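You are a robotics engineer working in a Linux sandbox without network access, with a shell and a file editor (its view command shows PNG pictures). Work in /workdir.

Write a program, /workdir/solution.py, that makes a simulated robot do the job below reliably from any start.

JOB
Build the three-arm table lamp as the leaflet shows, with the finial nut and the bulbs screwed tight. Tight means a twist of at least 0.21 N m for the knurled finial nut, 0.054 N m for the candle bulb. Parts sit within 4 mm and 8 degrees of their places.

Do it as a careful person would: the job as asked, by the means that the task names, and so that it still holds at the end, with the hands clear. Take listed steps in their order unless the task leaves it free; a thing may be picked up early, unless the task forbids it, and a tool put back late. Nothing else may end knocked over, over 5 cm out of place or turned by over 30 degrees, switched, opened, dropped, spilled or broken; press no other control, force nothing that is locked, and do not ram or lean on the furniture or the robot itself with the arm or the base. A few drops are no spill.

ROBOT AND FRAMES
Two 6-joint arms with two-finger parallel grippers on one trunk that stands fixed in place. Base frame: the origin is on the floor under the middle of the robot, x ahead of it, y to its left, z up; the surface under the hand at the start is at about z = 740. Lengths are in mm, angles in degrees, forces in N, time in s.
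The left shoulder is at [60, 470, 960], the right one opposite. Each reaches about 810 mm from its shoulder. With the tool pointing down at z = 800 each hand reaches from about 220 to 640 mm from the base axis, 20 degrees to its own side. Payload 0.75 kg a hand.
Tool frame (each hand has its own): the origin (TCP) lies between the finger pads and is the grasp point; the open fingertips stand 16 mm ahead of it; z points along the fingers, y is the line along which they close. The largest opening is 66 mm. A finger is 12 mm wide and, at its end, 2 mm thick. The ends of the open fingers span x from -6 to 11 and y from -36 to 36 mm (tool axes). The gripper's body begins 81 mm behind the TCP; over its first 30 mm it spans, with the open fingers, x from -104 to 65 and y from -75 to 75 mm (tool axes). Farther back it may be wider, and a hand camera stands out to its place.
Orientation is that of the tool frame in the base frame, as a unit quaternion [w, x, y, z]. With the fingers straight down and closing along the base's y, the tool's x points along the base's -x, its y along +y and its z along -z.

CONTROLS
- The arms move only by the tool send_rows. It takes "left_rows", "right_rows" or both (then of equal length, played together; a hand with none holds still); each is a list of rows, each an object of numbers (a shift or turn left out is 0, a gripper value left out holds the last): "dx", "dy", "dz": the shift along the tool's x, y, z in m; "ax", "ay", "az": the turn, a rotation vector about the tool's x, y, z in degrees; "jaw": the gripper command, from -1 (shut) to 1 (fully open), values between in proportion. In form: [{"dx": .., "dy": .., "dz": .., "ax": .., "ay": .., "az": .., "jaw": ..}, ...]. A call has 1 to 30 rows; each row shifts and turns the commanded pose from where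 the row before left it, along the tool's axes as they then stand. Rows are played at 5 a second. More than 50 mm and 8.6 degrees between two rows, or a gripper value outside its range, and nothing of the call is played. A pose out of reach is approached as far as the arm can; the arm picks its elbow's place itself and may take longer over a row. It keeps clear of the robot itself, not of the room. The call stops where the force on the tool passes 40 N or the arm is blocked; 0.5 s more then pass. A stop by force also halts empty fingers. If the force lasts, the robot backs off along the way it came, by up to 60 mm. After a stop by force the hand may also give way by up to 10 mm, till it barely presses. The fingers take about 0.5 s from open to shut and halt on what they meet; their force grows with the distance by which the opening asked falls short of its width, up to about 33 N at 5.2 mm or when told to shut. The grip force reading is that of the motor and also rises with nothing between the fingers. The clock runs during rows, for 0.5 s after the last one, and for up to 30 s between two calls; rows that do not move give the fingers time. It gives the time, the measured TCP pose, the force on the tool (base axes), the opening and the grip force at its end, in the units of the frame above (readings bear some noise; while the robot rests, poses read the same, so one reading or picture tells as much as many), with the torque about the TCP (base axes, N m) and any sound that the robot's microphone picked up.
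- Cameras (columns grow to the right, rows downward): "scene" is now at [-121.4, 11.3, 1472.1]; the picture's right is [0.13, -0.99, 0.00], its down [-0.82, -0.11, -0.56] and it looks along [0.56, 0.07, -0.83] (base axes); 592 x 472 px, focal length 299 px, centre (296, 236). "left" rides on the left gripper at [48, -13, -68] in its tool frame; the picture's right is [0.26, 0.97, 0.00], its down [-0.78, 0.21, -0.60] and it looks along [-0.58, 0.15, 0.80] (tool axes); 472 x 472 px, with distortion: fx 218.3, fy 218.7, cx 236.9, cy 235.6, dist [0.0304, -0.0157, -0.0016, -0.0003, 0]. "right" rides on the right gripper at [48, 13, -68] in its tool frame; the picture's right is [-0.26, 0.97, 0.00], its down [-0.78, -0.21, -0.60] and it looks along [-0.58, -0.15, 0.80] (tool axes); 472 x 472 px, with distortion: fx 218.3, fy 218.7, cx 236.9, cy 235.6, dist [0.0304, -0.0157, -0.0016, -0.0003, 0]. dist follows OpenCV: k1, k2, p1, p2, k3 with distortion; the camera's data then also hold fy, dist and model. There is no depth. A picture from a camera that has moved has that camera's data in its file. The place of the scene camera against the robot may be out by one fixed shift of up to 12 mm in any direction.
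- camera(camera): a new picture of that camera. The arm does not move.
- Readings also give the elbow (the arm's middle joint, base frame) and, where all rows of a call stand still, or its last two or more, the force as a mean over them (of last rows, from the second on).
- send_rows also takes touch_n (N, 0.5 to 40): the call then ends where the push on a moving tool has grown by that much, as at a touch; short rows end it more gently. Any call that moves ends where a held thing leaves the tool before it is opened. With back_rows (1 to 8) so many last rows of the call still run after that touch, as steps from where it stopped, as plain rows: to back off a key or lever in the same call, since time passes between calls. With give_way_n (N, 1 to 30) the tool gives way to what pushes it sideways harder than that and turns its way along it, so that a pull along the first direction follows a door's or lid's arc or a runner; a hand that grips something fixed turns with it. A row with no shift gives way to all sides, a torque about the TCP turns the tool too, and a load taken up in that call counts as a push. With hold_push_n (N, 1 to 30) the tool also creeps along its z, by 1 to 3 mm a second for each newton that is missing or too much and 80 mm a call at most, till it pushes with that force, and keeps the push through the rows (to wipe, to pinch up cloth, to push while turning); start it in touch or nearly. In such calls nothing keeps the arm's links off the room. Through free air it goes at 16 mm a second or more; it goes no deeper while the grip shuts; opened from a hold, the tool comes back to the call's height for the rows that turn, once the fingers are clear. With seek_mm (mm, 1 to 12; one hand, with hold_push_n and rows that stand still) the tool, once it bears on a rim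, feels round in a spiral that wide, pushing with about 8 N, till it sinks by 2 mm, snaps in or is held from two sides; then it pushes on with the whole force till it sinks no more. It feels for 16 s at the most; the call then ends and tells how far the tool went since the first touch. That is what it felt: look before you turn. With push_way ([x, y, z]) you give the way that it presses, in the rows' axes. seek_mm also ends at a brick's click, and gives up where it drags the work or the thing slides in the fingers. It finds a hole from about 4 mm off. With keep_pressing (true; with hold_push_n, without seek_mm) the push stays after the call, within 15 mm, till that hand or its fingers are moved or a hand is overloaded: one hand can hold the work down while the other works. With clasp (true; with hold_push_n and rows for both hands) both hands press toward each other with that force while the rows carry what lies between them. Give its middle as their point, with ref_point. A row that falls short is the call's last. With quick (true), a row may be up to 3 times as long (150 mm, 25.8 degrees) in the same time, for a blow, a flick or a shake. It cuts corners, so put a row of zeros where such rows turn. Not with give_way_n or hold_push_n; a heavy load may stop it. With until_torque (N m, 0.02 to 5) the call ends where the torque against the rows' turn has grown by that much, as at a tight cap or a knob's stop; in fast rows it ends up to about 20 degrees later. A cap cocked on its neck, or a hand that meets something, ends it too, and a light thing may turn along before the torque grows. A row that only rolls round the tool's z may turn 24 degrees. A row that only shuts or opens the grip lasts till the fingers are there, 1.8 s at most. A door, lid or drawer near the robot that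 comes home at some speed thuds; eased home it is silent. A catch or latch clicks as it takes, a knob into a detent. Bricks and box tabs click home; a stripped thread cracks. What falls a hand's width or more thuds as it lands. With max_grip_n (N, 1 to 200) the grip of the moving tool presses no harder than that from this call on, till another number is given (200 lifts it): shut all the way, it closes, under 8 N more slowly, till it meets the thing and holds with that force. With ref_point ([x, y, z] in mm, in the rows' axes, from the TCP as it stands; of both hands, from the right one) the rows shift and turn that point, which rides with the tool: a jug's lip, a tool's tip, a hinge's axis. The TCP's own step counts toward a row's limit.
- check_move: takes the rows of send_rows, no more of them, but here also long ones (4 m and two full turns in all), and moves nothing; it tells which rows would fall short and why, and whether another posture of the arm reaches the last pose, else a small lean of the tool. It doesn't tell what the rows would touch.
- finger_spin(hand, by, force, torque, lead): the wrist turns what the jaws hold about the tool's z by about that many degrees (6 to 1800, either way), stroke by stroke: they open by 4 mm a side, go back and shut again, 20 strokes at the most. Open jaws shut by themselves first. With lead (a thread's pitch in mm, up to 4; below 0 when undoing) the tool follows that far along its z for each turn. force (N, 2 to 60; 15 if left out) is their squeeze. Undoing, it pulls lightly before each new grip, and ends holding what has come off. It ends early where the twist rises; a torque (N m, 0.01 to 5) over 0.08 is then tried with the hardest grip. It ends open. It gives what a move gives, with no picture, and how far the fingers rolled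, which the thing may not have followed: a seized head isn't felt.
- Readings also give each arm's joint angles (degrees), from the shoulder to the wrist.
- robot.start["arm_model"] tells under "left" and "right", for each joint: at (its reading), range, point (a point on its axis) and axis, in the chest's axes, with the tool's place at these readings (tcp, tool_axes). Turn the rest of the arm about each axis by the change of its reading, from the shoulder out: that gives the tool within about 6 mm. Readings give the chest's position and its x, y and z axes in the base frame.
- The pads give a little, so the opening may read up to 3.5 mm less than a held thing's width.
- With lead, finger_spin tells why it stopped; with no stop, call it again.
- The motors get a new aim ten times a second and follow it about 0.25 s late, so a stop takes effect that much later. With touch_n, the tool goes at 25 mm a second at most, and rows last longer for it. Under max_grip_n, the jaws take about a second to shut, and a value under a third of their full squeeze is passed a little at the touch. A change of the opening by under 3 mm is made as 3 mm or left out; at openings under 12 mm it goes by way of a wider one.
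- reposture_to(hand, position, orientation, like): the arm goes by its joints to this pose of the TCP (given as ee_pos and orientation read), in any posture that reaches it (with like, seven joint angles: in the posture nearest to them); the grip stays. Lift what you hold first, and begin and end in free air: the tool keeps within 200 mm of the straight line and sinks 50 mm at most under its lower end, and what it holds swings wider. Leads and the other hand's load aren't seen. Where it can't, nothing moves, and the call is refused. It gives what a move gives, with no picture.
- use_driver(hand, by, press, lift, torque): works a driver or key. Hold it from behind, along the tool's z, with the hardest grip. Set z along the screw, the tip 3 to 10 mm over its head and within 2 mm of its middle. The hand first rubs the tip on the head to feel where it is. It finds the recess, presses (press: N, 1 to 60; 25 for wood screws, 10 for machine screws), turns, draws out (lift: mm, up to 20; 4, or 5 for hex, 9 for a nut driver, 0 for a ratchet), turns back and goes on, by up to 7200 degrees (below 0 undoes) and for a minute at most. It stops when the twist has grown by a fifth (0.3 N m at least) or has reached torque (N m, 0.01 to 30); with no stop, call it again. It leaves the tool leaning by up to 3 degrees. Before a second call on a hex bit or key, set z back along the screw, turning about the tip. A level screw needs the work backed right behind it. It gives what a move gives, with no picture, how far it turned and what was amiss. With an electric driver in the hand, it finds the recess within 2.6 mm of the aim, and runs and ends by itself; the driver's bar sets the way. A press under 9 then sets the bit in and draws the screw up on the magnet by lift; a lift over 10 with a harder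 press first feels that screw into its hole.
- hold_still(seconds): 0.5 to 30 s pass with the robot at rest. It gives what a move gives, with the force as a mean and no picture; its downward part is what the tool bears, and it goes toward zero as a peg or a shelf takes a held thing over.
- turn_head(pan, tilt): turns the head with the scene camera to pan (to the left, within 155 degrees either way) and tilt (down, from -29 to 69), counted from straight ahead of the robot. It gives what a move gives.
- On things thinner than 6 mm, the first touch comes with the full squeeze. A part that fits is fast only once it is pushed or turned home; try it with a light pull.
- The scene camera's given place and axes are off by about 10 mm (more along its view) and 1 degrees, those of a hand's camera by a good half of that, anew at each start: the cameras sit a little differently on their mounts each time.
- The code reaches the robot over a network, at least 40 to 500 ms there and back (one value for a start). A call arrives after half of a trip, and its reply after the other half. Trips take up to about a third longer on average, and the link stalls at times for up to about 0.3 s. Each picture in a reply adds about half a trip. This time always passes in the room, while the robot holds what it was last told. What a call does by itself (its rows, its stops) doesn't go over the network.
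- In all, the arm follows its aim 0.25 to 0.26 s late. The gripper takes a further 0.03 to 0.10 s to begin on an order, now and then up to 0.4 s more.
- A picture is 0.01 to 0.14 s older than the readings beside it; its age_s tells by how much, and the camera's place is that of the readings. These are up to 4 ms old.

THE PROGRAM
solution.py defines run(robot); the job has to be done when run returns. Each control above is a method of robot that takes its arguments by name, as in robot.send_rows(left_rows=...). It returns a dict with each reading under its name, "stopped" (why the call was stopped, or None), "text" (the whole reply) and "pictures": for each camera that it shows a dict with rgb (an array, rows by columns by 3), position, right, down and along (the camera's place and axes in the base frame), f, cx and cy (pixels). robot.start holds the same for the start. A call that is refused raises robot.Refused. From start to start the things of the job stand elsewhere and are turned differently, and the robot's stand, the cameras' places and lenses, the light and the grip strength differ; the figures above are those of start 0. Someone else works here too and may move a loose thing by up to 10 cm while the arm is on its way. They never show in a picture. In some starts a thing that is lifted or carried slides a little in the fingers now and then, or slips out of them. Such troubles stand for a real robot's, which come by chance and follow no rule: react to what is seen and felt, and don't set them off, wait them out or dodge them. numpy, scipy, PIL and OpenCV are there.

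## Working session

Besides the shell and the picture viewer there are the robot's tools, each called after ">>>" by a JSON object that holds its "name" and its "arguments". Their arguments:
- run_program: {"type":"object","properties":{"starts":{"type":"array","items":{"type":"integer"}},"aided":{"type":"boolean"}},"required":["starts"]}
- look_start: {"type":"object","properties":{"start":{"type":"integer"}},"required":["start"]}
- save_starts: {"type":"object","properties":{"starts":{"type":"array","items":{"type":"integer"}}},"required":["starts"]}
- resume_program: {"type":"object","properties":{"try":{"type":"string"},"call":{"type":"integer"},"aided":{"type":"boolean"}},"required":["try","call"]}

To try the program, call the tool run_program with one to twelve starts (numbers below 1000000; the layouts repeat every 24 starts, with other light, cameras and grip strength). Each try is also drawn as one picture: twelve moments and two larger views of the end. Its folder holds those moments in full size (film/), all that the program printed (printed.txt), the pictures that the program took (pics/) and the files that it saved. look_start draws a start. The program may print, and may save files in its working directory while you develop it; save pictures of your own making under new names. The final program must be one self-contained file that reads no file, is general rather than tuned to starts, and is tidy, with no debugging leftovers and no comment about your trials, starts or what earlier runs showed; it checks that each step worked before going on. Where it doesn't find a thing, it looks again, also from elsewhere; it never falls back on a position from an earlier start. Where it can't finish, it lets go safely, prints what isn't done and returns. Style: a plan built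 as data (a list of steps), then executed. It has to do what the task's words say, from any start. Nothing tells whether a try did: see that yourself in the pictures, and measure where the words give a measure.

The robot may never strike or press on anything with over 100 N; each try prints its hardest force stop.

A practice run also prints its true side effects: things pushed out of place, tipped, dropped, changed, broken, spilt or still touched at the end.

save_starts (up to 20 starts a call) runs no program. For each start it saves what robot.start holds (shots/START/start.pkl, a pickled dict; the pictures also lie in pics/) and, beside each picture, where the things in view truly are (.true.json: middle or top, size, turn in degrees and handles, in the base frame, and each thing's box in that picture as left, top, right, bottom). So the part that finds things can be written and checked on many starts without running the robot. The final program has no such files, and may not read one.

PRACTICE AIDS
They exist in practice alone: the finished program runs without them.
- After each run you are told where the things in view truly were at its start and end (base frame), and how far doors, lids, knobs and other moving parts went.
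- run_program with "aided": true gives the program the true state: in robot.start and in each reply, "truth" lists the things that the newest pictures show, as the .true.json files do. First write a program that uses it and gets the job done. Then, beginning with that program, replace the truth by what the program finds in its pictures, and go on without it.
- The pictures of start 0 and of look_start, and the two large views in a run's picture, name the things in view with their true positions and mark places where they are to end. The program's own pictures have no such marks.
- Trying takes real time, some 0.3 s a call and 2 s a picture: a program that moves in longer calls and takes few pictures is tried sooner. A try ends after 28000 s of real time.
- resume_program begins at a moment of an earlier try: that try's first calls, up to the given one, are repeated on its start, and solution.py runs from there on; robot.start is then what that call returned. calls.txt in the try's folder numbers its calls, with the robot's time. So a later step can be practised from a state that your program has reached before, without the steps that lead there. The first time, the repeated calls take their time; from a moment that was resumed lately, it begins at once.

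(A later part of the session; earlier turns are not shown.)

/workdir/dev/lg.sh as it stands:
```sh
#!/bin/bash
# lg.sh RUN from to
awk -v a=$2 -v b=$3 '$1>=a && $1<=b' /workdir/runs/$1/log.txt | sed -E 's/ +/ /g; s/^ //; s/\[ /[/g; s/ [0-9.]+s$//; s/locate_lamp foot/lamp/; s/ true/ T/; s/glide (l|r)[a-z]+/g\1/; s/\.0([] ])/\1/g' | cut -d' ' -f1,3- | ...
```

>>> {"name": "run_program", "arguments": {"starts": [44,45,46,47,48,49,50,51,52,53,54,55], "aided": true}}

```text
start 44: the program ran to its end; ended at 2607 s after 1169 calls; force stops 0; side effects: lamp shade1 is still touched; picture: runs/057_start44/film.png
truly, at the start (base frame, mm): lamp foot middle [494.0, 76.0, 829.0], turned 82.0 degrees; brass stem middle [373.0, 30.0, 767.0], turned -90.0 degrees; china bead middle [373.0, 185.0, 764.0], turned -90.0 degrees; lamp hub middle [423.0, 250.0, 762.0], turned -90.0 degrees; hub cover middle [373.0, 108.0, 756.0], turned -90.0 degrees; lamp arm middle [383.0, -112.0, 800.0], turned -90.0 degrees; drip pan middle [393.0, 338.0, 755.0], turned -90.0 degrees; candle sleeve middle [601.0, 258.0, 763.0], turned -89.0 degrees; tulip shade middle [393.0, 424.0, 783.0], turned -90.0 degrees; lamp arm middle [478.0, -112.0, 800.0], turned -90.0 degrees; drip pan middle [488.0, 338.0, 755.0], turned -90.0 degrees; candle sleeve middle [506.0, 187.0, 763.0], turned 3.0 degrees; tulip shade middle [500.0, 489.0, 774.0], turned 57.0 degrees; lamp arm middle [573.0, -112.0, 800.0], turned -90.0 degrees; drip pan middle [583.0, 338.0, 755.0], turned -90.0 degrees; candle sleeve middle [601.0, -34.0, 763.0], turned -2.0 degrees
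truly, at the end (base frame, mm): lamp foot middle [370.0, 45.0, 829.0], turned 85.0 degrees; brass stem middle [370.0, 45.0, 803.0], turned -85.0 degrees; china bead middle [370.0, 45.0, 836.0], turned 1.0 degrees; lamp hub middle [370.0, 45.0, 864.0], turned -79.0 degrees; hub cover middle [370.0, 45.0, 892.0], turned 57.0 degrees; lamp arm middle [380.0, -19.0, 883.0], turned -82.0 degrees; drip pan middle [277.0, 80.0, 895.0], turned -131.0 degrees; candle sleeve middle [445.0, 110.0, 907.0], turned 0.0 degrees; tulip shade middle [393.0, 424.0, 783.0], turned -90.0 degrees; lamp arm middle [310.0, 68.0, 883.0], turned 158.0 degrees; drip pan middle [446.0, 110.0, 895.0], turned -29.0 degrees; tulip shade middle [386.0, -55.0, 927.0], turned 107.0 degrees; lamp arm middle [418.0, 87.0, 883.0], turned 41.0 degrees; drip pan middle [385.0, -54.0, 895.0], turned -82.0 degrees; candle sleeve middle [277.0, 81.0, 907.0], turned -12.0 degrees; tulip shade middle [593.0, 453.0, 783.0], turned 70.0 degrees
At mount cover - the cover won't go on
At mount sleeve 3 - the sleeve isn't where it was
At mount shade 1 - the shade isn't on its seat
At mount shade 1 - the left hand can't reach there
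At mount shade 1 - there is no free way for the arm
At mount shade 1 - there is no free way for the arm
At mount shade 1 - there is no free way for the arm
At mount shade 1 - there is no free way for the arm
At mount shade 1 - there is no free way for the arm
At mount shade 1 - there is no free way for the arm
Not done: mount shade 1; mount shade 2; mount shade 3; finish

start 45: the program ran to its end; ended at 2016 s after 862 calls; force stops 0; side effects: none; picture: runs/057_start45/film.png
truly, at the start (base frame, mm): lamp foot middle [563.0, -50.0, 829.0], turned -90.0 degrees; brass stem middle [455.0, -167.0, 767.0], turned 39.0 degrees; china bead middle [409.0, 124.0, 764.0], turned -173.0 degrees; lamp hub middle [473.0, 100.0, 762.0], turned -90.0 degrees; hub cover middle [423.0, -42.0, 756.0], turned -90.0 degrees; lamp arm middle [433.0, -262.0, 800.0], turned -90.0 degrees; drip pan middle [443.0, 188.0, 755.0], turned -90.0 degrees; candle sleeve middle [423.0, 26.0, 763.0], turned 175.0 degrees; tulip shade middle [473.0, 294.0, 783.0], turned 67.0 degrees; lamp arm middle [528.0, -262.0, 800.0], turned -90.0 degrees; drip pan middle [538.0, 188.0, 755.0], turned -90.0 degrees; candle sleeve middle [454.0, -100.0, 763.0], turned -95.0 degrees; tulip shade middle [459.0, 394.0, 774.0], turned 47.0 degrees; lamp arm middle [623.0, -262.0, 800.0], turned -90.0 degrees; drip pan middle [633.0, 188.0, 755.0], turned -90.0 degrees; candle sleeve middle [531.0, -152.0, 763.0], turned 159.0 degrees
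truly, at the end (base frame, mm): lamp foot middle [416.0, -128.0, 829.0], turned -73.0 degrees; brass stem middle [416.0, -128.0, 803.0], turned 120.0 degrees; china bead middle [416.0, -128.0, 836.0], turned 154.0 degrees; lamp hub middle [416.0, -128.0, 864.0], turned -142.0 degrees; hub cover middle [481.0, -251.0, 756.0], turned 67.0 degrees; lamp arm middle [557.0, -190.0, 773.0], turned 157.0 degrees; drip pan middle [443.0, 188.0, 755.0], turned -90.0 degrees; candle sleeve middle [423.0, 26.0, 763.0], turned 175.0 degrees; tulip shade middle [473.0, 294.0, 783.0], turned 67.0 degrees; lamp arm middle [528.0, -262.0, 800.0], turned -90.0 degrees; drip pan middle [538.0, 188.0, 755.0], turned -90.0 degrees; candle sleeve middle [405.0, 82.0, 763.0], turned -48.0 degrees; tulip shade middle [459.0, 394.0, 774.0], turned 47.0 degrees; lamp arm middle [623.0, -262.0, 800.0], turned -90.0 degrees; drip pan middle [633.0, 188.0, 755.0], turned -90.0 degrees; candle sleeve middle [480.0, -330.0, 763.0], turned -122.0 degrees
At make_room - the nut isn't where it was
At mount arm 1 - the arm won't go on
At mount arm 1 - the arm isn't on its seat
At mount arm 1 - the arm isn't to be found
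At mount arm 1 - the arm isn't to be found
At mount arm 1 - the arm isn't to be found
At mount arm 1 - the arm isn't to be found
At mount arm 1 - the arm isn't to be found
At mount arm 1 - the arm isn't to be found
Not done: mount arm 1; mount arm 2; mount arm 3; face_arms; mount cover; mount nut; tighten nut; mount pan 1; mount pan 2; mount pan 3; mount sleeve 1; mount sleeve 2; mount sleeve 3; mount bulb 1; tighten bulb; mount bulb 2; tighten bulb; mount bulb 3; tighten bulb; mount shade 1; mount shade 2; mount shade 3; finish

start 46: the program ran to its end; ended at 2676 s after 1145 calls; force stops 0; side effects: none; picture: runs/057_start46/film.png
truly, at the start (base frame, mm): lamp foot middle [471.0, -54.0, 829.0], turned -91.0 degrees; brass stem middle [423.0, -169.0, 767.0], turned 74.0 degrees; china bead middle [333.0, 34.0, 764.0], turned -91.0 degrees; lamp hub middle [412.0, 75.0, 762.0], turned 48.0 degrees; hub cover middle [350.0, -43.0, 756.0], turned -85.0 degrees; lamp arm middle [337.0, -264.0, 800.0], turned -91.0 degrees; drip pan middle [357.0, 186.0, 755.0], turned -91.0 degrees; candle sleeve middle [489.0, 87.0, 763.0], turned -5.0 degrees; tulip shade middle [361.0, 407.0, 774.0], turned -96.0 degrees; lamp arm middle [432.0, -266.0, 800.0], turned -91.0 degrees; drip pan middle [452.0, 184.0, 755.0], turned -91.0 degrees; candle sleeve middle [560.0, 41.0, 763.0], turned 14.0 degrees; tulip shade middle [641.0, 209.0, 783.0], turned 9.0 degrees; lamp arm middle [527.0, -268.0, 800.0], turned -91.0 degrees; drip pan middle [547.0, 182.0, 755.0], turned -91.0 degrees; candle sleeve middle [479.0, -232.0, 763.0], turned -109.0 degrees
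truly, at the end (base frame, mm): lamp foot middle [351.0, -54.0, 829.0], turned -99.0 degrees; brass stem middle [352.0, -53.0, 803.0], turned -139.0 degrees; china bead middle [351.0, -54.0, 836.0], turned -178.0 degrees; lamp hub middle [351.0, -53.0, 864.0], turned -41.0 degrees; hub cover middle [352.0, -53.0, 892.0], turned -10.0 degrees; lamp arm middle [401.0, -94.0, 883.0], turned -38.0 degrees; drip pan middle [372.0, 44.0, 895.0], turned -36.0 degrees; tulip shade middle [432.0, -116.0, 927.0], turned -74.0 degrees; lamp arm middle [364.0, 10.0, 883.0], turned 78.0 degrees; drip pan middle [430.0, -115.0, 895.0], turned -129.0 degrees; tulip shade middle [374.0, 44.0, 927.0], turned 42.0 degrees; lamp arm middle [290.0, -74.0, 883.0], turned -162.0 degrees; drip pan middle [257.0, -85.0, 895.0], turned -124.0 degrees; tulip shade middle [257.0, -86.0, 927.0], turned 109.0 degrees; knurled finial nut middle [351.0, -54.0, 915.0], turned -96.0 degrees; candle bulb middle [372.0, 45.0, 943.0], turned 178.0 degrees
At make_room - the nut isn't where it was
At mount hub - the left hand was stopped: stopped in row 12 (left hand): the held thing left the tool; the commanded pose is now the measured one
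At mount nut - the right hand was stopped: stopped in row 10 (right hand): the held thing left the tool; the commanded pose is now the measured one
The lamp is built.

start 47: the program ran to its end; ended at 2845 s after 1242 calls; force stops 0; side effects: none; picture: runs/057_start47/film.png
truly, at the start (base frame, mm): lamp foot middle [483.0, -103.0, 829.0], turned 2.0 degrees; brass stem middle [359.0, -192.0, 767.0], turned 175.0 degrees; china bead middle [373.0, -15.0, 764.0], turned -90.0 degrees; lamp hub middle [423.0, 50.0, 762.0], turned -90.0 degrees; hub cover middle [361.0, -117.0, 756.0], turned 41.0 degrees; lamp arm middle [383.0, -312.0, 800.0], turned -90.0 degrees; drip pan middle [393.0, 138.0, 755.0], turned -90.0 degrees; candle sleeve middle [364.0, 61.0, 763.0], turned 100.0 degrees; tulip shade middle [587.0, 236.0, 783.0], turned 5.0 degrees; lamp arm middle [478.0, -312.0, 800.0], turned -90.0 degrees; drip pan middle [488.0, 138.0, 755.0], turned -90.0 degrees; candle sleeve middle [608.0, -20.0, 763.0], turned -90.0 degrees; tulip shade middle [674.0, 231.0, 783.0], turned 21.0 degrees; lamp arm middle [573.0, -312.0, 800.0], turned -90.0 degrees; drip pan middle [583.0, 138.0, 755.0], turned -90.0 degrees; candle sleeve middle [503.0, -204.0, 763.0], turned -104.0 degrees
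truly, at the end (base frame, mm): lamp foot middle [384.0, -150.0, 829.0], turned -6.0 degrees; brass stem middle [384.0, -150.0, 803.0], turned -119.0 degrees; china bead middle [384.0, -150.0, 836.0], turned -160.0 degrees; lamp hub middle [384.0, -150.0, 864.0], turned -17.0 degrees; hub cover middle [384.0, -150.0, 892.0], turned 14.0 degrees; lamp arm middle [370.0, -87.0, 883.0], turned 103.0 degrees; drip pan middle [480.0, -179.0, 895.0], turned -91.0 degrees; tulip shade middle [306.0, -213.0, 927.0], turned -146.0 degrees; lamp arm middle [446.0, -169.0, 883.0], turned -17.0 degrees; drip pan middle [307.0, -213.0, 895.0], turned 74.0 degrees; tulip shade middle [361.0, -54.0, 927.0], turned 34.0 degrees; lamp arm middle [335.0, -192.0, 883.0], turned -141.0 degrees; drip pan middle [362.0, -53.0, 895.0], turned -106.0 degrees; tulip shade middle [479.0, -179.0, 927.0], turned 132.0 degrees; knurled finial nut middle [384.0, -150.0, 915.0], turned 12.0 degrees; candle bulb middle [480.0, -180.0, 943.0], turned -103.0 degrees
At draw_foot - the cover isn't where it was
The lamp is built.

start 48: the program ran to its end; ended at 2450 s after 1185 calls; force stops 0; side effects: lamp bulb1 on the floor; picture: runs/057_start48/film.png
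truly, at the start (base frame, mm): lamp foot middle [513.0, -50.0, 829.0], turned -90.0 degrees; brass stem middle [365.0, -169.0, 767.0], turned 66.0 degrees; china bead middle [400.0, 21.0, 764.0], turned -114.0 degrees; lamp hub middle [423.0, 100.0, 762.0], turned -90.0 degrees; hub cover middle [373.0, -42.0, 756.0], turned -90.0 degrees; lamp arm middle [383.0, -262.0, 800.0], turned -90.0 degrees; drip pan middle [329.0, 180.0, 755.0], turned 77.0 degrees; candle sleeve middle [541.0, 77.0, 763.0], turned 12.0 degrees; tulip shade middle [408.0, 246.0, 783.0], turned 79.0 degrees; lamp arm middle [478.0, -262.0, 800.0], turned -90.0 degrees; drip pan middle [488.0, 188.0, 755.0], turned -90.0 degrees; candle sleeve middle [488.0, 91.0, 763.0], turned 56.0 degrees; tulip shade middle [380.0, 382.0, 774.0], turned -44.0 degrees; lamp arm middle [573.0, -262.0, 800.0], turned -90.0 degrees; drip pan middle [583.0, 188.0, 755.0], turned -90.0 degrees; candle sleeve middle [543.0, -159.0, 763.0], turned -45.0 degrees
truly, at the end (base frame, mm): lamp foot middle [371.0, -125.0, 829.0], turned -88.0 degrees; brass stem middle [371.0, -125.0, 803.0], turned 120.0 degrees; china bead middle [371.0, -125.0, 836.0], turned -110.0 degrees; lamp hub middle [371.0, -125.0, 864.0], turned -132.0 degrees; hub cover middle [372.0, -125.0, 892.0], turned -32.0 degrees; lamp arm middle [352.0, -64.0, 883.0], turned 107.0 degrees; drip pan middle [470.0, -146.0, 895.0], turned 78.0 degrees; candle sleeve middle [342.0, -30.0, 907.0], turned 41.0 degrees; tulip shade middle [408.0, 246.0, 783.0], turned 79.0 degrees; lamp arm middle [434.0, -139.0, 883.0], turned -12.0 degrees; drip pan middle [304.0, -200.0, 895.0], turned 178.0 degrees; candle sleeve middle [304.0, -199.0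, 907.0], turned 0.0 degrees; tulip shade middle [380.0, 382.0, 774.0], turned -44.0 degrees; lamp arm middle [328.0, -173.0, 883.0], turned -132.0 degrees; drip pan middle [342.0, -30.0, 895.0], turned -84.0 degrees; candle sleeve middle [470.0, -146.0, 907.0], turned -37.0 degrees
At mount bulb 1 - the bulb isn't on its seat
At mount bulb 1 - the bulb isn't to be found
At mount bulb 1 - the bulb isn't to be found
At mount bulb 1 - the bulb isn't to be found
At mount bulb 1 - the bulb isn't to be found
At mount bulb 1 - the bulb isn't to be found
At mount bulb 1 - the bulb isn't to be found
At mount bulb 1 - the bulb isn't to be found
Not done: mount bulb 1; tighten bulb; mount bulb 2; tighten bulb; mount bulb 3; tighten bulb; mount shade 1; mount shade 2; mount shade 3; finish

start 49: the program ran to its end; ended at 2547 s after 1192 calls; force stops 0; side effects: none; picture: runs/057_start49/film.png
truly, at the start (base frame, mm): lamp foot middle [460.0, -110.0, 829.0], turned -89.0 degrees; brass stem middle [457.0, -228.0, 767.0], turned 123.0 degrees; china bead middle [319.0, -27.0, 764.0], turned -89.0 degrees; lamp hub middle [349.0, 50.0, 762.0], turned -20.0 degrees; hub cover middle [312.0, -97.0, 756.0], turned 12.0 degrees; lamp arm middle [334.0, -324.0, 800.0], turned -89.0 degrees; drip pan middle [311.0, 137.0, 755.0], turned -171.0 degrees; candle sleeve middle [458.0, 40.0, 763.0], turned -89.0 degrees; tulip shade middle [334.0, 212.0, 783.0], turned -89.0 degrees; lamp arm middle [429.0, -322.0, 800.0], turned -89.0 degrees; drip pan middle [431.0, 128.0, 755.0], turned -89.0 degrees; candle sleeve middle [554.0, -28.0, 763.0], turned -89.0 degrees; tulip shade middle [334.0, 322.0, 774.0], turned 47.0 degrees; lamp arm middle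 [524.0, -321.0, 800.0], turned -89.0 degrees; drip pan middle [526.0, 130.0, 755.0], turned -89.0 degrees; candle sleeve middle [337.0, -193.0, 763.0], turned -79.0 degrees
truly, at the end (base frame, mm): lamp foot middle [338.0, -51.0, 829.0], turned -85.0 degrees; brass stem middle [338.0, -51.0, 803.0], turned -77.0 degrees; china bead middle [338.0, -51.0, 836.0], turned -80.0 degrees; lamp hub middle [338.0, -51.0, 864.0], turned 81.0 degrees; hub cover middle [339.0, -51.0, 892.0], turned -94.0 degrees; lamp arm middle [388.0, -92.0, 883.0], turned -40.0 degrees; drip pan middle [244.0, -84.0, 895.0], turned 175.0 degrees; tulip shade middle [245.0, -84.0, 927.0], turned -163.0 degrees; lamp arm middle [352.0, 12.0, 883.0], turned 76.0 degrees; drip pan middle [417.0, -115.0, 895.0], turned -49.0 degrees; tulip shade middle [361.0, 47.0, 926.0], turned -147.0 degrees; drip pan middle [360.0, 46.0, 894.0], turned 117.0 degrees; candle sleeve middle [360.0, 47.0, 906.0], turned 167.0 degrees; tulip shade middle [417.0, -115.0, 927.0], turned 83.0 degrees; knurled finial nut middle [338.0, -51.0, 915.0], turned 155.0 degrees; candle bulb middle [244.0, -83.0, 943.0], turned -72.0 degrees
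At mount hub - the left hand was stopped: stopped in row 9 (left hand): the held thing left the tool; the commanded pose is now the measured one
The lamp is built.

start 50: the program ran to its end; ended at 2288 s after 1083 calls; force stops 0; side effects: none; picture: runs/057_start50/film.png
truly, at the start (base frame, mm): lamp foot middle [470.0, -99.0, 829.0], turned -90.0 degrees; brass stem middle [482.0, -212.0, 767.0], turned -106.0 degrees; china bead middle [330.0, -14.0, 764.0], turned -90.0 degrees; lamp hub middle [444.0, 47.0, 762.0], turned 124.0 degrees; hub cover middle [330.0, -91.0, 756.0], turned -90.0 degrees; lamp arm middle [339.0, -311.0, 800.0], turned -90.0 degrees; drip pan middle [351.0, 139.0, 755.0], turned -90.0 degrees; candle sleeve middle [566.0, 73.0, 763.0], turned 70.0 degrees; tulip shade middle [387.0, 230.0, 783.0], turned 9.0 degrees; lamp arm middle [434.0, -311.0, 800.0], turned -90.0 degrees; drip pan middle [446.0, 139.0, 755.0], turned -90.0 degrees; candle sleeve middle [363.0, 77.0, 763.0], turned 13.0 degrees; tulip shade middle [464.0, 364.0, 774.0], turned 20.0 degrees; lamp arm middle [529.0, -311.0, 800.0], turned -90.0 degrees; drip pan middle [541.0, 139.0, 755.0], turned -90.0 degrees; candle sleeve middle [320.0, -166.0, 763.0], turned 0.0 degrees
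truly, at the end (base frame, mm): lamp foot middle [341.0, -132.0, 829.0], turned -83.0 degrees; brass stem middle [342.0, -132.0, 803.0], turned 40.0 degrees; china bead middle [341.0, -133.0, 836.0], turned -111.0 degrees; lamp hub middle [342.0, -133.0, 864.0], turned -128.0 degrees; hub cover middle [342.0, -133.0, 892.0], turned 100.0 degrees; lamp arm middle [299.0, -181.0, 883.0], turned -133.0 degrees; drip pan middle [439.0, -153.0, 895.0], turned -11.0 degrees; tulip shade middle [275.0, -208.0, 927.0], turned -101.0 degrees; lamp arm middle [405.0, -145.0, 883.0], turned -12.0 degrees; drip pan middle [304.0, -40.0, 895.0], turned -24.0 degrees; tulip shade middle [439.0, -154.0, 927.0], turned 130.0 degrees; lamp arm middle [317.0, -73.0, 883.0], turned 112.0 degrees; drip pan middle [275.0, -208.0, 895.0], turned -65.0 degrees; tulip shade middle [303.0, -40.0, 927.0], turned -83.0 degrees; knurled finial nut middle [341.0, -132.0, 915.0], turned -30.0 degrees; candle bulb middle [440.0, -153.0, 943.0], turned -103.0 degrees
The lamp is built.

start 51: the program ran to its end; ended at 2953 s after 1144 calls; force stops 0; side effects: none; picture: runs/057_start51/film.png
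truly, at the start (base frame, mm): lamp foot middle [534.0, -45.0, 829.0], turned -91.0 degrees; brass stem middle [403.0, -163.0, 767.0], turned -8.0 degrees; china bead middle [396.0, 43.0, 764.0], turned -91.0 degrees; lamp hub middle [447.0, 107.0, 762.0], turned -91.0 degrees; hub cover middle [395.0, -34.0, 756.0], turned -91.0 degrees; lamp arm middle [400.0, -254.0, 800.0], turned -91.0 degrees; drip pan middle [358.0, 185.0, 755.0], turned -66.0 degrees; candle sleeve middle [537.0, 105.0, 763.0], turned -91.0 degrees; tulip shade middle [367.0, 292.0, 783.0], turned 155.0 degrees; lamp arm middle [495.0, -256.0, 800.0], turned -91.0 degrees; drip pan middle [514.0, 194.0, 755.0], turned -91.0 degrees; candle sleeve middle [631.0, 33.0, 763.0], turned -91.0 degrees; tulip shade middle [487.0, 392.0, 767.0], turned -3.0 degrees; lamp arm middle [590.0, -258.0, 800.0], turned -91.0 degrees; drip pan middle [594.0, 190.0, 755.0], turned -99.0 degrees; candle sleeve middle [537.0, -151.0, 763.0], turned -148.0 degrees
truly, at the end (base frame, mm): lamp foot middle [394.0, -61.0, 829.0], turned -84.0 degrees; brass stem middle [394.0, -60.0, 803.0], turned 52.0 degrees; china bead middle [394.0, -60.0, 836.0], turned -99.0 degrees; lamp hub middle [394.0, -60.0, 864.0], turned -157.0 degrees; hub cover middle [394.0, -60.0, 892.0], turned -103.0 degrees; lamp arm middle [405.0, 3.0, 883.0], turned 79.0 degrees; drip pan middle [302.0, -99.0, 895.0], turned -115.0 degrees; tulip shade middle [302.0, -100.0, 927.0], turned 17.0 degrees; lamp arm middle [445.0, -99.0, 883.0], turned -37.0 degrees; drip pan middle [413.0, 38.0, 895.0], turned 66.0 degrees; candle sleeve middle [412.0, 38.0, 907.0], turned -1.0 degrees; tulip shade middle [474.0, -119.0, 927.0],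 turned -92.0 degrees; lamp arm middle [335.0, -85.0, 883.0], turned -158.0 degrees; drip pan middle [474.0, -120.0, 895.0], turned -176.0 degrees; tulip shade middle [413.0, 38.0, 927.0], turned 97.0 degrees; knurled finial nut middle [394.0, -61.0, 915.0], turned -64.0 degrees
At mount sleeve 3 - the sleeve isn't where it was
The lamp is built.

start 52: the program ran to its end; ended at 1049 s after 482 calls; force stops 0; side effects: lamp vase on the floor; picture: runs/057_start52/film.png
truly, at the start (base frame, mm): lamp foot middle [463.0, -100.0, 829.0], turned -90.0 degrees; brass stem middle [452.0, -204.0, 767.0], turned 79.0 degrees; china bead middle [471.0, 1.0, 764.0], turned 7.0 degrees; lamp hub middle [326.0, 23.0, 762.0], turned 68.0 degrees; hub cover middle [323.0, -92.0, 756.0], turned -90.0 degrees; lamp arm middle [333.0, -312.0, 800.0], turned -90.0 degrees; drip pan middle [343.0, 138.0, 755.0], turned -90.0 degrees; candle sleeve middle [457.0, 72.0, 763.0], turned -89.0 degrees; tulip shade middle [343.0, 224.0, 783.0], turned -90.0 degrees; lamp arm middle [428.0, -312.0, 800.0], turned -90.0 degrees; drip pan middle [438.0, 138.0, 755.0], turned -90.0 degrees; candle sleeve middle [568.0, -64.0, 763.0], turned -95.0 degrees; tulip shade middle [428.0, 346.0, 774.0], turned -139.0 degrees; lamp arm middle [523.0, -312.0, 800.0], turned -90.0 degrees; drip pan middle [533.0, 138.0, 755.0], turned -90.0 degrees; candle sleeve middle [558.0, -185.0, 763.0], turned -90.0 degrees
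truly, at the end (base frame, mm): lamp foot middle [463.0, -100.0, 829.0], turned -90.0 degrees; china bead middle [471.0, 1.0, 764.0], turned 7.0 degrees; lamp hub middle [326.0, 23.0, 762.0], turned 68.0 degrees; hub cover middle [323.0, -92.0, 756.0], turned -90.0 degrees; lamp arm middle [333.0, -312.0, 800.0], turned -90.0 degrees; drip pan middle [343.0, 138.0, 755.0], turned -90.0 degrees; candle sleeve middle [457.0, 72.0, 763.0], turned -89.0 degrees; tulip shade middle [343.0, 224.0, 783.0], turned -90.0 degrees; lamp arm middle [428.0, -312.0, 800.0], turned -90.0 degrees; drip pan middle [438.0, 138.0, 755.0], turned -90.0 degrees; candle sleeve middle [568.0, -64.0, 763.0], turned -95.0 degrees; tulip shade middle [428.0, 346.0, 774.0], turned -139.0 degrees; lamp arm middle [523.0, -312.0, 800.0], turned -90.0 degrees; drip pan middle [533.0, 138.0, 755.0], turned -90.0 degrees; candle sleeve middle [558.0, -185.0, 763.0], turned -90.0 degrees; tulip shade middle [616.0, 200.0, 783.0], turned -32.0 degrees
At mount stem - the right hand was stopped: stopped in row 13 (right hand): the held thing left the tool; the commanded pose is now the measured one
At mount stem - the stem isn't to be found
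At mount stem - the stem isn't to be found
At mount stem - the stem isn't to be found
At mount stem - the stem isn't to be found
At mount stem - the stem isn't to be found
At mount stem - the stem isn't to be found
At mount stem - the stem isn't to be found
Not done: mount stem; mount bead; draw_foot; make_room; mount hub; mount arm 1; mount arm 2; mount arm 3; face_arms; mount cover; mount nut; tighten nut; mount pan 1; mount pan 2; mount pan 3; mount sleeve 1; mount sleeve 2; mount sleeve 3; mount bulb 1; tighten bulb; mount bulb 2; tighten bulb; mount bulb 3; tighten bulb; mount shade 1; mount shade 2; mount shade 3; finish

start 53: the program ran to its end; ended at 2522 s after 1115 calls; force stops 0; side effects: none; picture: runs/057_start53/film.png
truly, at the start (base frame, mm): lamp foot middle [513.0, -50.0, 829.0], turned -90.0 degrees; brass stem middle [331.0, 67.0, 767.0], turned 105.0 degrees; china bead middle [403.0, 29.0, 764.0], turned -135.0 degrees; lamp hub middle [423.0, 100.0, 762.0], turned -90.0 degrees; hub cover middle [363.0, -51.0, 756.0], turned 178.0 degrees; lamp arm middle [383.0, -262.0, 800.0], turned -90.0 degrees; drip pan middle [393.0, 188.0, 755.0], turned -90.0 degrees; candle sleeve middle [499.0, 56.0, 763.0], turned 23.0 degrees; tulip shade middle [363.0, 295.0, 783.0], turned -62.0 degrees; lamp arm middle [478.0, -262.0, 800.0], turned -90.0 degrees; drip pan middle [488.0, 188.0, 755.0], turned -90.0 degrees; candle sleeve middle [611.0, -18.0, 763.0], turned 32.0 degrees; tulip shade middle [564.0, 387.0, 767.0], turned -173.0 degrees; lamp arm middle [573.0, -262.0, 800.0], turned -90.0 degrees; drip pan middle [583.0, 188.0, 755.0], turned -90.0 degrees; candle sleeve middle [533.0, -150.0, 763.0], turned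 121.0 degrees
truly, at the end (base frame, mm): lamp foot middle [381.0, -126.0, 829.0], turned -85.0 degrees; brass stem middle [380.0, -126.0, 803.0], turned 86.0 degrees; china bead middle [380.0, -126.0, 836.0], turned -143.0 degrees; lamp hub middle [380.0, -126.0, 864.0], turned -135.0 degrees; hub cover middle [381.0, -126.0, 892.0], turned -116.0 degrees; lamp arm middle [366.0, -63.0, 883.0], turned 102.0 degrees; drip pan middle [309.0, -197.0, 895.0], turned 179.0 degrees; tulip shade middle [308.0, -198.0, 927.0], turned -63.0 degrees; lamp arm middle [442.0, -142.0, 883.0], turned -15.0 degrees; drip pan middle [358.0, -27.0, 895.0], turned -104.0 degrees; tulip shade middle [479.0, -152.0, 926.0], turned 76.0 degrees; lamp arm middle [334.0, -171.0, 883.0], turned -135.0 degrees; drip pan middle [478.0, -152.0, 894.0], turned -132.0 degrees; candle sleeve middle [358.0, -28.0, 907.0], turned -37.0 degrees; tulip shade middle [358.0, -26.0, 927.0], turned -59.0 degrees; knurled finial nut middle [381.0, -126.0, 915.0], turned 138.0 degrees
The lamp is built.

start 54: the program ran to its end; ended at 2829 s after 1324 calls; force stops 0; side effects: none; picture: runs/057_start54/film.png
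truly, at the start (base frame, mm): lamp foot middle [510.0, -60.0, 829.0], turned -89.0 degrees; brass stem middle [594.0, -173.0, 767.0], turned -74.0 degrees; china bead middle [594.0, 105.0, 764.0], turned -173.0 degrees; lamp hub middle [444.0, 51.0, 762.0], turned -2.0 degrees; hub cover middle [370.0, -54.0, 756.0], turned -89.0 degrees; lamp arm middle [383.0, -274.0, 800.0], turned -89.0 degrees; drip pan middle [344.0, 176.0, 755.0], turned 167.0 degrees; candle sleeve middle [537.0, 71.0, 763.0], turned 89.0 degrees; tulip shade middle [386.0, 262.0, 783.0], turned -89.0 degrees; lamp arm middle [478.0, -272.0, 800.0], turned -89.0 degrees; drip pan middle [482.0, 178.0, 755.0], turned -89.0 degrees; candle sleeve middle [609.0, -17.0, 763.0], turned -37.0 degrees; tulip shade middle [575.0, 344.0, 774.0], turned -2.0 degrees; lamp arm middle [573.0, -271.0, 800.0], turned -89.0 degrees; drip pan middle [577.0, 179.0, 755.0], turned -89.0 degrees; candle sleeve middle [427.0, -226.0, 763.0], turned -175.0 degrees
truly, at the end (base frame, mm): lamp foot middle [383.0, -131.0, 829.0], turned -100.0 degrees; brass stem middle [383.0, -131.0, 803.0], turned 110.0 degrees; china bead middle [383.0, -131.0, 836.0], turned -151.0 degrees; lamp hub middle [384.0, -130.0, 864.0], turned -20.0 degrees; hub cover middle [384.0, -131.0, 892.0], turned -54.0 degrees; lamp arm middle [375.0, -67.0, 883.0], turned 97.0 degrees; drip pan middle [479.0, -165.0, 895.0], turned 145.0 degrees; candle sleeve middle [307.0, -196.0, 907.0], turned 48.0 degrees; tulip shade middle [386.0, 263.0, 783.0], turned -89.0 degrees; lamp arm middle [444.0, -152.0, 883.0], turned -20.0 degrees; drip pan middle [370.0, -31.0, 895.0], turned -148.0 degrees; candle sleeve middle [478.0,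 -164.0, 907.0], turned 0.0 degrees; tulip shade middle [575.0, 344.0, 774.0], turned -2.0 degrees; lamp arm middle [334.0, -172.0, 883.0], turned -140.0 degrees; drip pan middle [307.0, -194.0, 895.0], turned -71.0 degrees; candle sleeve middle [371.0, -31.0, 907.0], turned -178.0 degrees
At mount bulb 2 - the bulb isn't on its seat
At mount bulb 2 - the bulb isn't to be found
At mount bulb 2 - the bulb isn't to be found
At mount bulb 2 - the bulb isn't to be found
At mount bulb 2 - the bulb isn't to be found
At mount bulb 2 - the bulb isn't to be found
At mount bulb 2 - the bulb isn't to be found
At mount bulb 2 - the bulb isn't to be found
Not done: mount bulb 2; tighten bulb; mount bulb 3; tighten bulb; mount shade 1; mount shade 2; mount shade 3; finish

start 55: the program ran to its end; ended at 2394 s after 1133 calls; force stops 0; side effects: none; picture: runs/057_start55/film.png
truly, at the start (base frame, mm): lamp foot middle [463.0, 0.0, 829.0], turned -90.0 degrees; brass stem middle [275.0, -95.0, 767.0], turned 164.0 degrees; china bead middle [323.0, 85.0, 764.0], turned -90.0 degrees; lamp hub middle [319.0, 158.0, 762.0], turned -144.0 degrees; hub cover middle [352.0, 7.0, 756.0], turned -178.0 degrees; lamp arm middle [333.0, -212.0, 800.0], turned -90.0 degrees; drip pan middle [343.0, 238.0, 755.0], turned -90.0 degrees; candle sleeve middle [434.0, 141.0, 763.0], turned 61.0 degrees; tulip shade middle [501.0, 429.0, 767.0], turned -176.0 degrees; lamp arm middle [428.0, -212.0, 800.0], turned -90.0 degrees; drip pan middle [438.0, 238.0, 755.0], turned -90.0 degrees; candle sleeve middle [565.0, -1.0, 763.0], turned 93.0 degrees; tulip shade middle [398.0, 448.0, 774.0], turned 114.0 degrees; lamp arm middle [523.0, -212.0, 800.0],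 turned -90.0 degrees; drip pan middle [535.0, 227.0, 755.0], turned -79.0 degrees; candle sleeve middle [445.0, -115.0, 763.0], turned 6.0 degrees
truly, at the end (base frame, mm): lamp foot middle [345.0, -39.0, 829.0], turned -96.0 degrees; brass stem middle [345.0, -40.0, 803.0], turned 169.0 degrees; lamp hub middle [345.0, -40.0, 864.0], turned -47.0 degrees; hub cover middle [345.0, -39.0, 892.0], turned 104.0 degrees; drip pan middle [415.0, -112.0, 895.0], turned 70.0 degrees; tulip shade middle [416.0, -113.0, 927.0], turned 118.0 degrees; lamp arm middle [390.0, -86.0, 883.0], turned -46.0 degrees; drip pan middle [376.0, 57.0, 894.0], turned 102.0 degrees; candle sleeve middle [376.0, 56.0, 906.0], turned 33.0 degrees; tulip shade middle [248.0, -61.0, 927.0], turned -23.0 degrees; lamp arm middle [365.0, 22.0, 883.0], turned 71.0 degrees; drip pan middle [248.0, -61.0, 895.0], turned -168.0 degrees; tulip shade middle [377.0, 57.0, 926.0], turned -47.0 degrees; knurled finial nut middle [345.0, -39.0, 915.0], turned 106.0 degrees; candle bulb middle [415.0, -111.0, 943.0], turned -63.0 degrees; candle bulb middle [377.0, 56.0, 943.0], turned 178.0 degrees
At draw_foot - the cover isn't where it was
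The lamp is built.
```

```bash
cd /workdir/dev; f(){ n=$(grep -m1 "$2" ../runs/$1/log.txt | awk '{print $1}'); ./lg.sh $1 $((n-$3)) $n | grep -vE "^[0-9]+ (lamp|locate_lamp)" | cut -c1-120; }; f 057_start48 "TROUBLE the bulb isn't on" 26; echo; f 057_start54 "TROUBLE the bulb isn't on" 26
```

```text
738 locate bulb [0.2 -0.6 -0.6 -0.1 0.3 -0.3] sup 0.75/0.75 n188
739 gr [501.4 -328.9 785.5] miss [-1.2 0.9 0.1] 0.3 F [-2.9 -1.1 2] w 49.3
740 locate bulb [0 0 -1 0.1 -0.5 0.2] sup 0.76/0.78 n283
741 gr [503 -332.5 774.7] miss [-0.6 0.6 -1] 0.3 F [-0.4 0.2 4.5] w 49.3
742 shut right F [2.3 1.3 3.3] w 31.3 15.0
743 note_load bulb [-0.5 -0.6 0.3 -0 -0.1 -0.1] sup 0.69/0.69 n78
743 kept bulb 0.97 125
744 gr [502.4 -333.7 817.3] miss [-0.8 -0.4 -1.3] 0.4 F [1.3 -0.4 -4.3] w 31.3
745 kept bulb 0.68 125
745 examine bulb [-0.4 -0.2 1 -0.1 -1 0.3] sup 0.74/0.74 n125
745 plan bulb held [501.6 -337.8 809] -> [479.8 -138.5 918] right lean 96 camera up cost 4 [0 49.5]
747 swing right 3 [497.3 -122.4 1008.6] [21 26 109 132 68 36] miss [-2.5 1.7 -2.9]
748 kept bulb 0.65 125
748 examine bulb [-0.4 -0.1 1.1 -0 -0.8 0] sup 0.71/0.71 n125
749 gr [478 -145.3 979.9] miss [-0.1 0.2 -0.9] 0.3 F [1.3 0.4 2.6] w 31.3
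750 gr [478.6 -145.3 966.5] miss [0.5 0.1 0.7] 0.3 F [-3.1 -0.6 1.7] w 31.3
751 kept bulb 0.65 125
751 examine bulb [-0.2 -0.1 1.4 0.2 -8.8 -0.6] sup 0.79/0.79 n124
751 note_load bulb [0 -0 0.1 0 -0.5 -0] sup 0.42/0.42 n78
751 kept bulb 0.93 116
752 gr [477.3 -145.7 957.8] miss [-0.6 0.6 0.2] 0.5 F [-2.6 -1.3 2.9] w 31.3
753 kept bulb 0.84 116
754 gr [477.4 -145.4 954] miss [-0.6 0.3 -0.9] 0.2 F [-3.3 -0.7 2.5] w 31.3
755 gr [478 -145.4 951.6] miss [0 0.2 -0.5] 0.1 F [-4.7 -0.6 1.4] w 31.3
756 gr [478.4 -145.4 950.6] miss [0.4 0.3 1.3] 0.4 F [-4.2 -2.4 5.4] w 31.3
757 gr [478.1 -146.8 949.1] miss [0.1 -1.1 2.6] 0.5 F [-3.5 -1.9 6.8] w 31.3
758 gr [478.7 -144.8 948.7] miss [0.7 0.8 5] 0.9 F [-4.8 -2.9 8.1] w 31.3
758 PECK bulb [0 0] [1 1.2 -2.7] True
759 gr [477.9 -143 947.6] miss [-1.1 1.5 4.3] 0.8 F [-2.9 -0.8 7.2] w 31.3
760 kept bulb 0.55 116
760 examine bulb [0.5 -0.2 0.2 0.5 -8.5 -1.1] sup 0.73/0.73 n113
760 note_load bulb [0 -0 0 0 -0.4 -0.1] sup 0.35/0.35 n72
760 kept bulb 0.92 97
761 gr [478.1 -143.6 947.6] miss [0.1 -0 -0.1] 0.1 F [-0.6 -0.5 4.6] w 31.3
763 gr [459.8 -187.1 933.1] miss [-0.7 1.3 -0.5] 0.2 F [1.7 1.2 0.9] w 49.3
764 find_on_seat bulb [-0.1 -0.2 -0.3 0.5 0 0] sup 0.08/0.08 n78
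764 TROUBLE the bulb isn't on its seat
764 SEARCH bulb [481 -137.4 952.9]

871 gr [495.3 -342.6 804] miss [-0.2 1.4 -0.6] 0.6 F [1.4 1 2.8] w 50.2
872 locate bulb [-0.4 -0.2 -0.8 0.2 -0.2 0.2] sup 0.77/0.77 n185
873 gr [494.6 -349.8 784.7] miss [0.7 1.1 -0.5] 0.1 F [1.1 0.2 2.6] w 50.2
874 locate bulb [0 0.2 -1.1 0.2 0.4 -0.2] sup 0.76/0.73 n277
875 gr [493.1 -352.8 775.3] miss [-0.5 1.2 -0.2] 0.3 F [1.7 1.6 2] w 50.2
876 shut right F [1.6 1 8.4] w 31.6 12.8
877 note_load bulb [0.6 -0.2 0.4 0.2 -0.1 -1.3] sup 0.70/0.70 n81
877 kept bulb 0.95 142
878 gr [492.8 -355.2 820.2] miss [-1.4 -0.1 -1.5] 0.3 F [0.7 0 -4.5] w 31.6
879 kept bulb 0.88 142
879 plan bulb held [495.7 -359.2 808.4] -> [479.7 -163.1 920.1] right lean 99 camera up cost 4 [0 49.5]
881 swing right 3 [498.9 -151.1 1010.3] [16 33 95 104 81 47] miss [-2.6 0.5 -2.2]
882 kept bulb 0.74 142
883 gr [480.7 -172.7 984.2] miss [-0 0.9 1] 0.3 F [1.5 1.2 2.1] w 31.6
884 gr [481 -174.2 969.2] miss [0.3 -0.6 1] 0.2 F [-4.3 -1.1 2.8] w 31.6
885 kept bulb 0.77 142
886 gr [481.2 -174 960.4] miss [0.7 -0.5 0.7] 0.2 F [-2.2 0 2.1] w 31.6
887 kept bulb 0.76 142
888 gr [479.8 -174 956.9] miss [-0.8 -0.4 -1.1] 0.3 F [2.2 0.3 0.8] w 31.6
889 gr [480.5 -173.8 954.6] miss [-0.1 -0.3 -0.6] 0.1 F [-5.6 -2 3] w 31.6
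890 gr [480.4 -173.4 951.9] miss [-0.2 0.2 -0.5] 0.2 F [-4.1 -0.7 1.8] w 31.6
891 gr [480.9 -173.4 949.6] miss [0.3 0.2 -0] 0.3 F [-4 -0.2 2.4] w 31.6
891 PECK bulb [0 0] [0.3 0.3 -5.1] True
892 gr [481.4 -173.2 949.3] miss [0.5 0.1 2.8] 0.5 F [-6 -2.4 4.6] w 31.6
893 kept bulb 0.78 142
894 gr [481.5 -172.5 949.6] miss [0.1 0.7 0.1] 0.2 F [-6.8 -1.6 4] w 31.6
896 gr [480.9 -222.2 942.5] miss [-0.1 0.1 -0.3] 0.4 F [3.8 0.9 -2.5] w 49.7
897 find_on_seat bulb [0.3 0.3 1.5 -0.7 0.5 -0] sup 0.07/0.07 n77
897 TROUBLE the bulb isn't on its seat
897 SEARCH bulb [480.8 -161.9 954.3]
```

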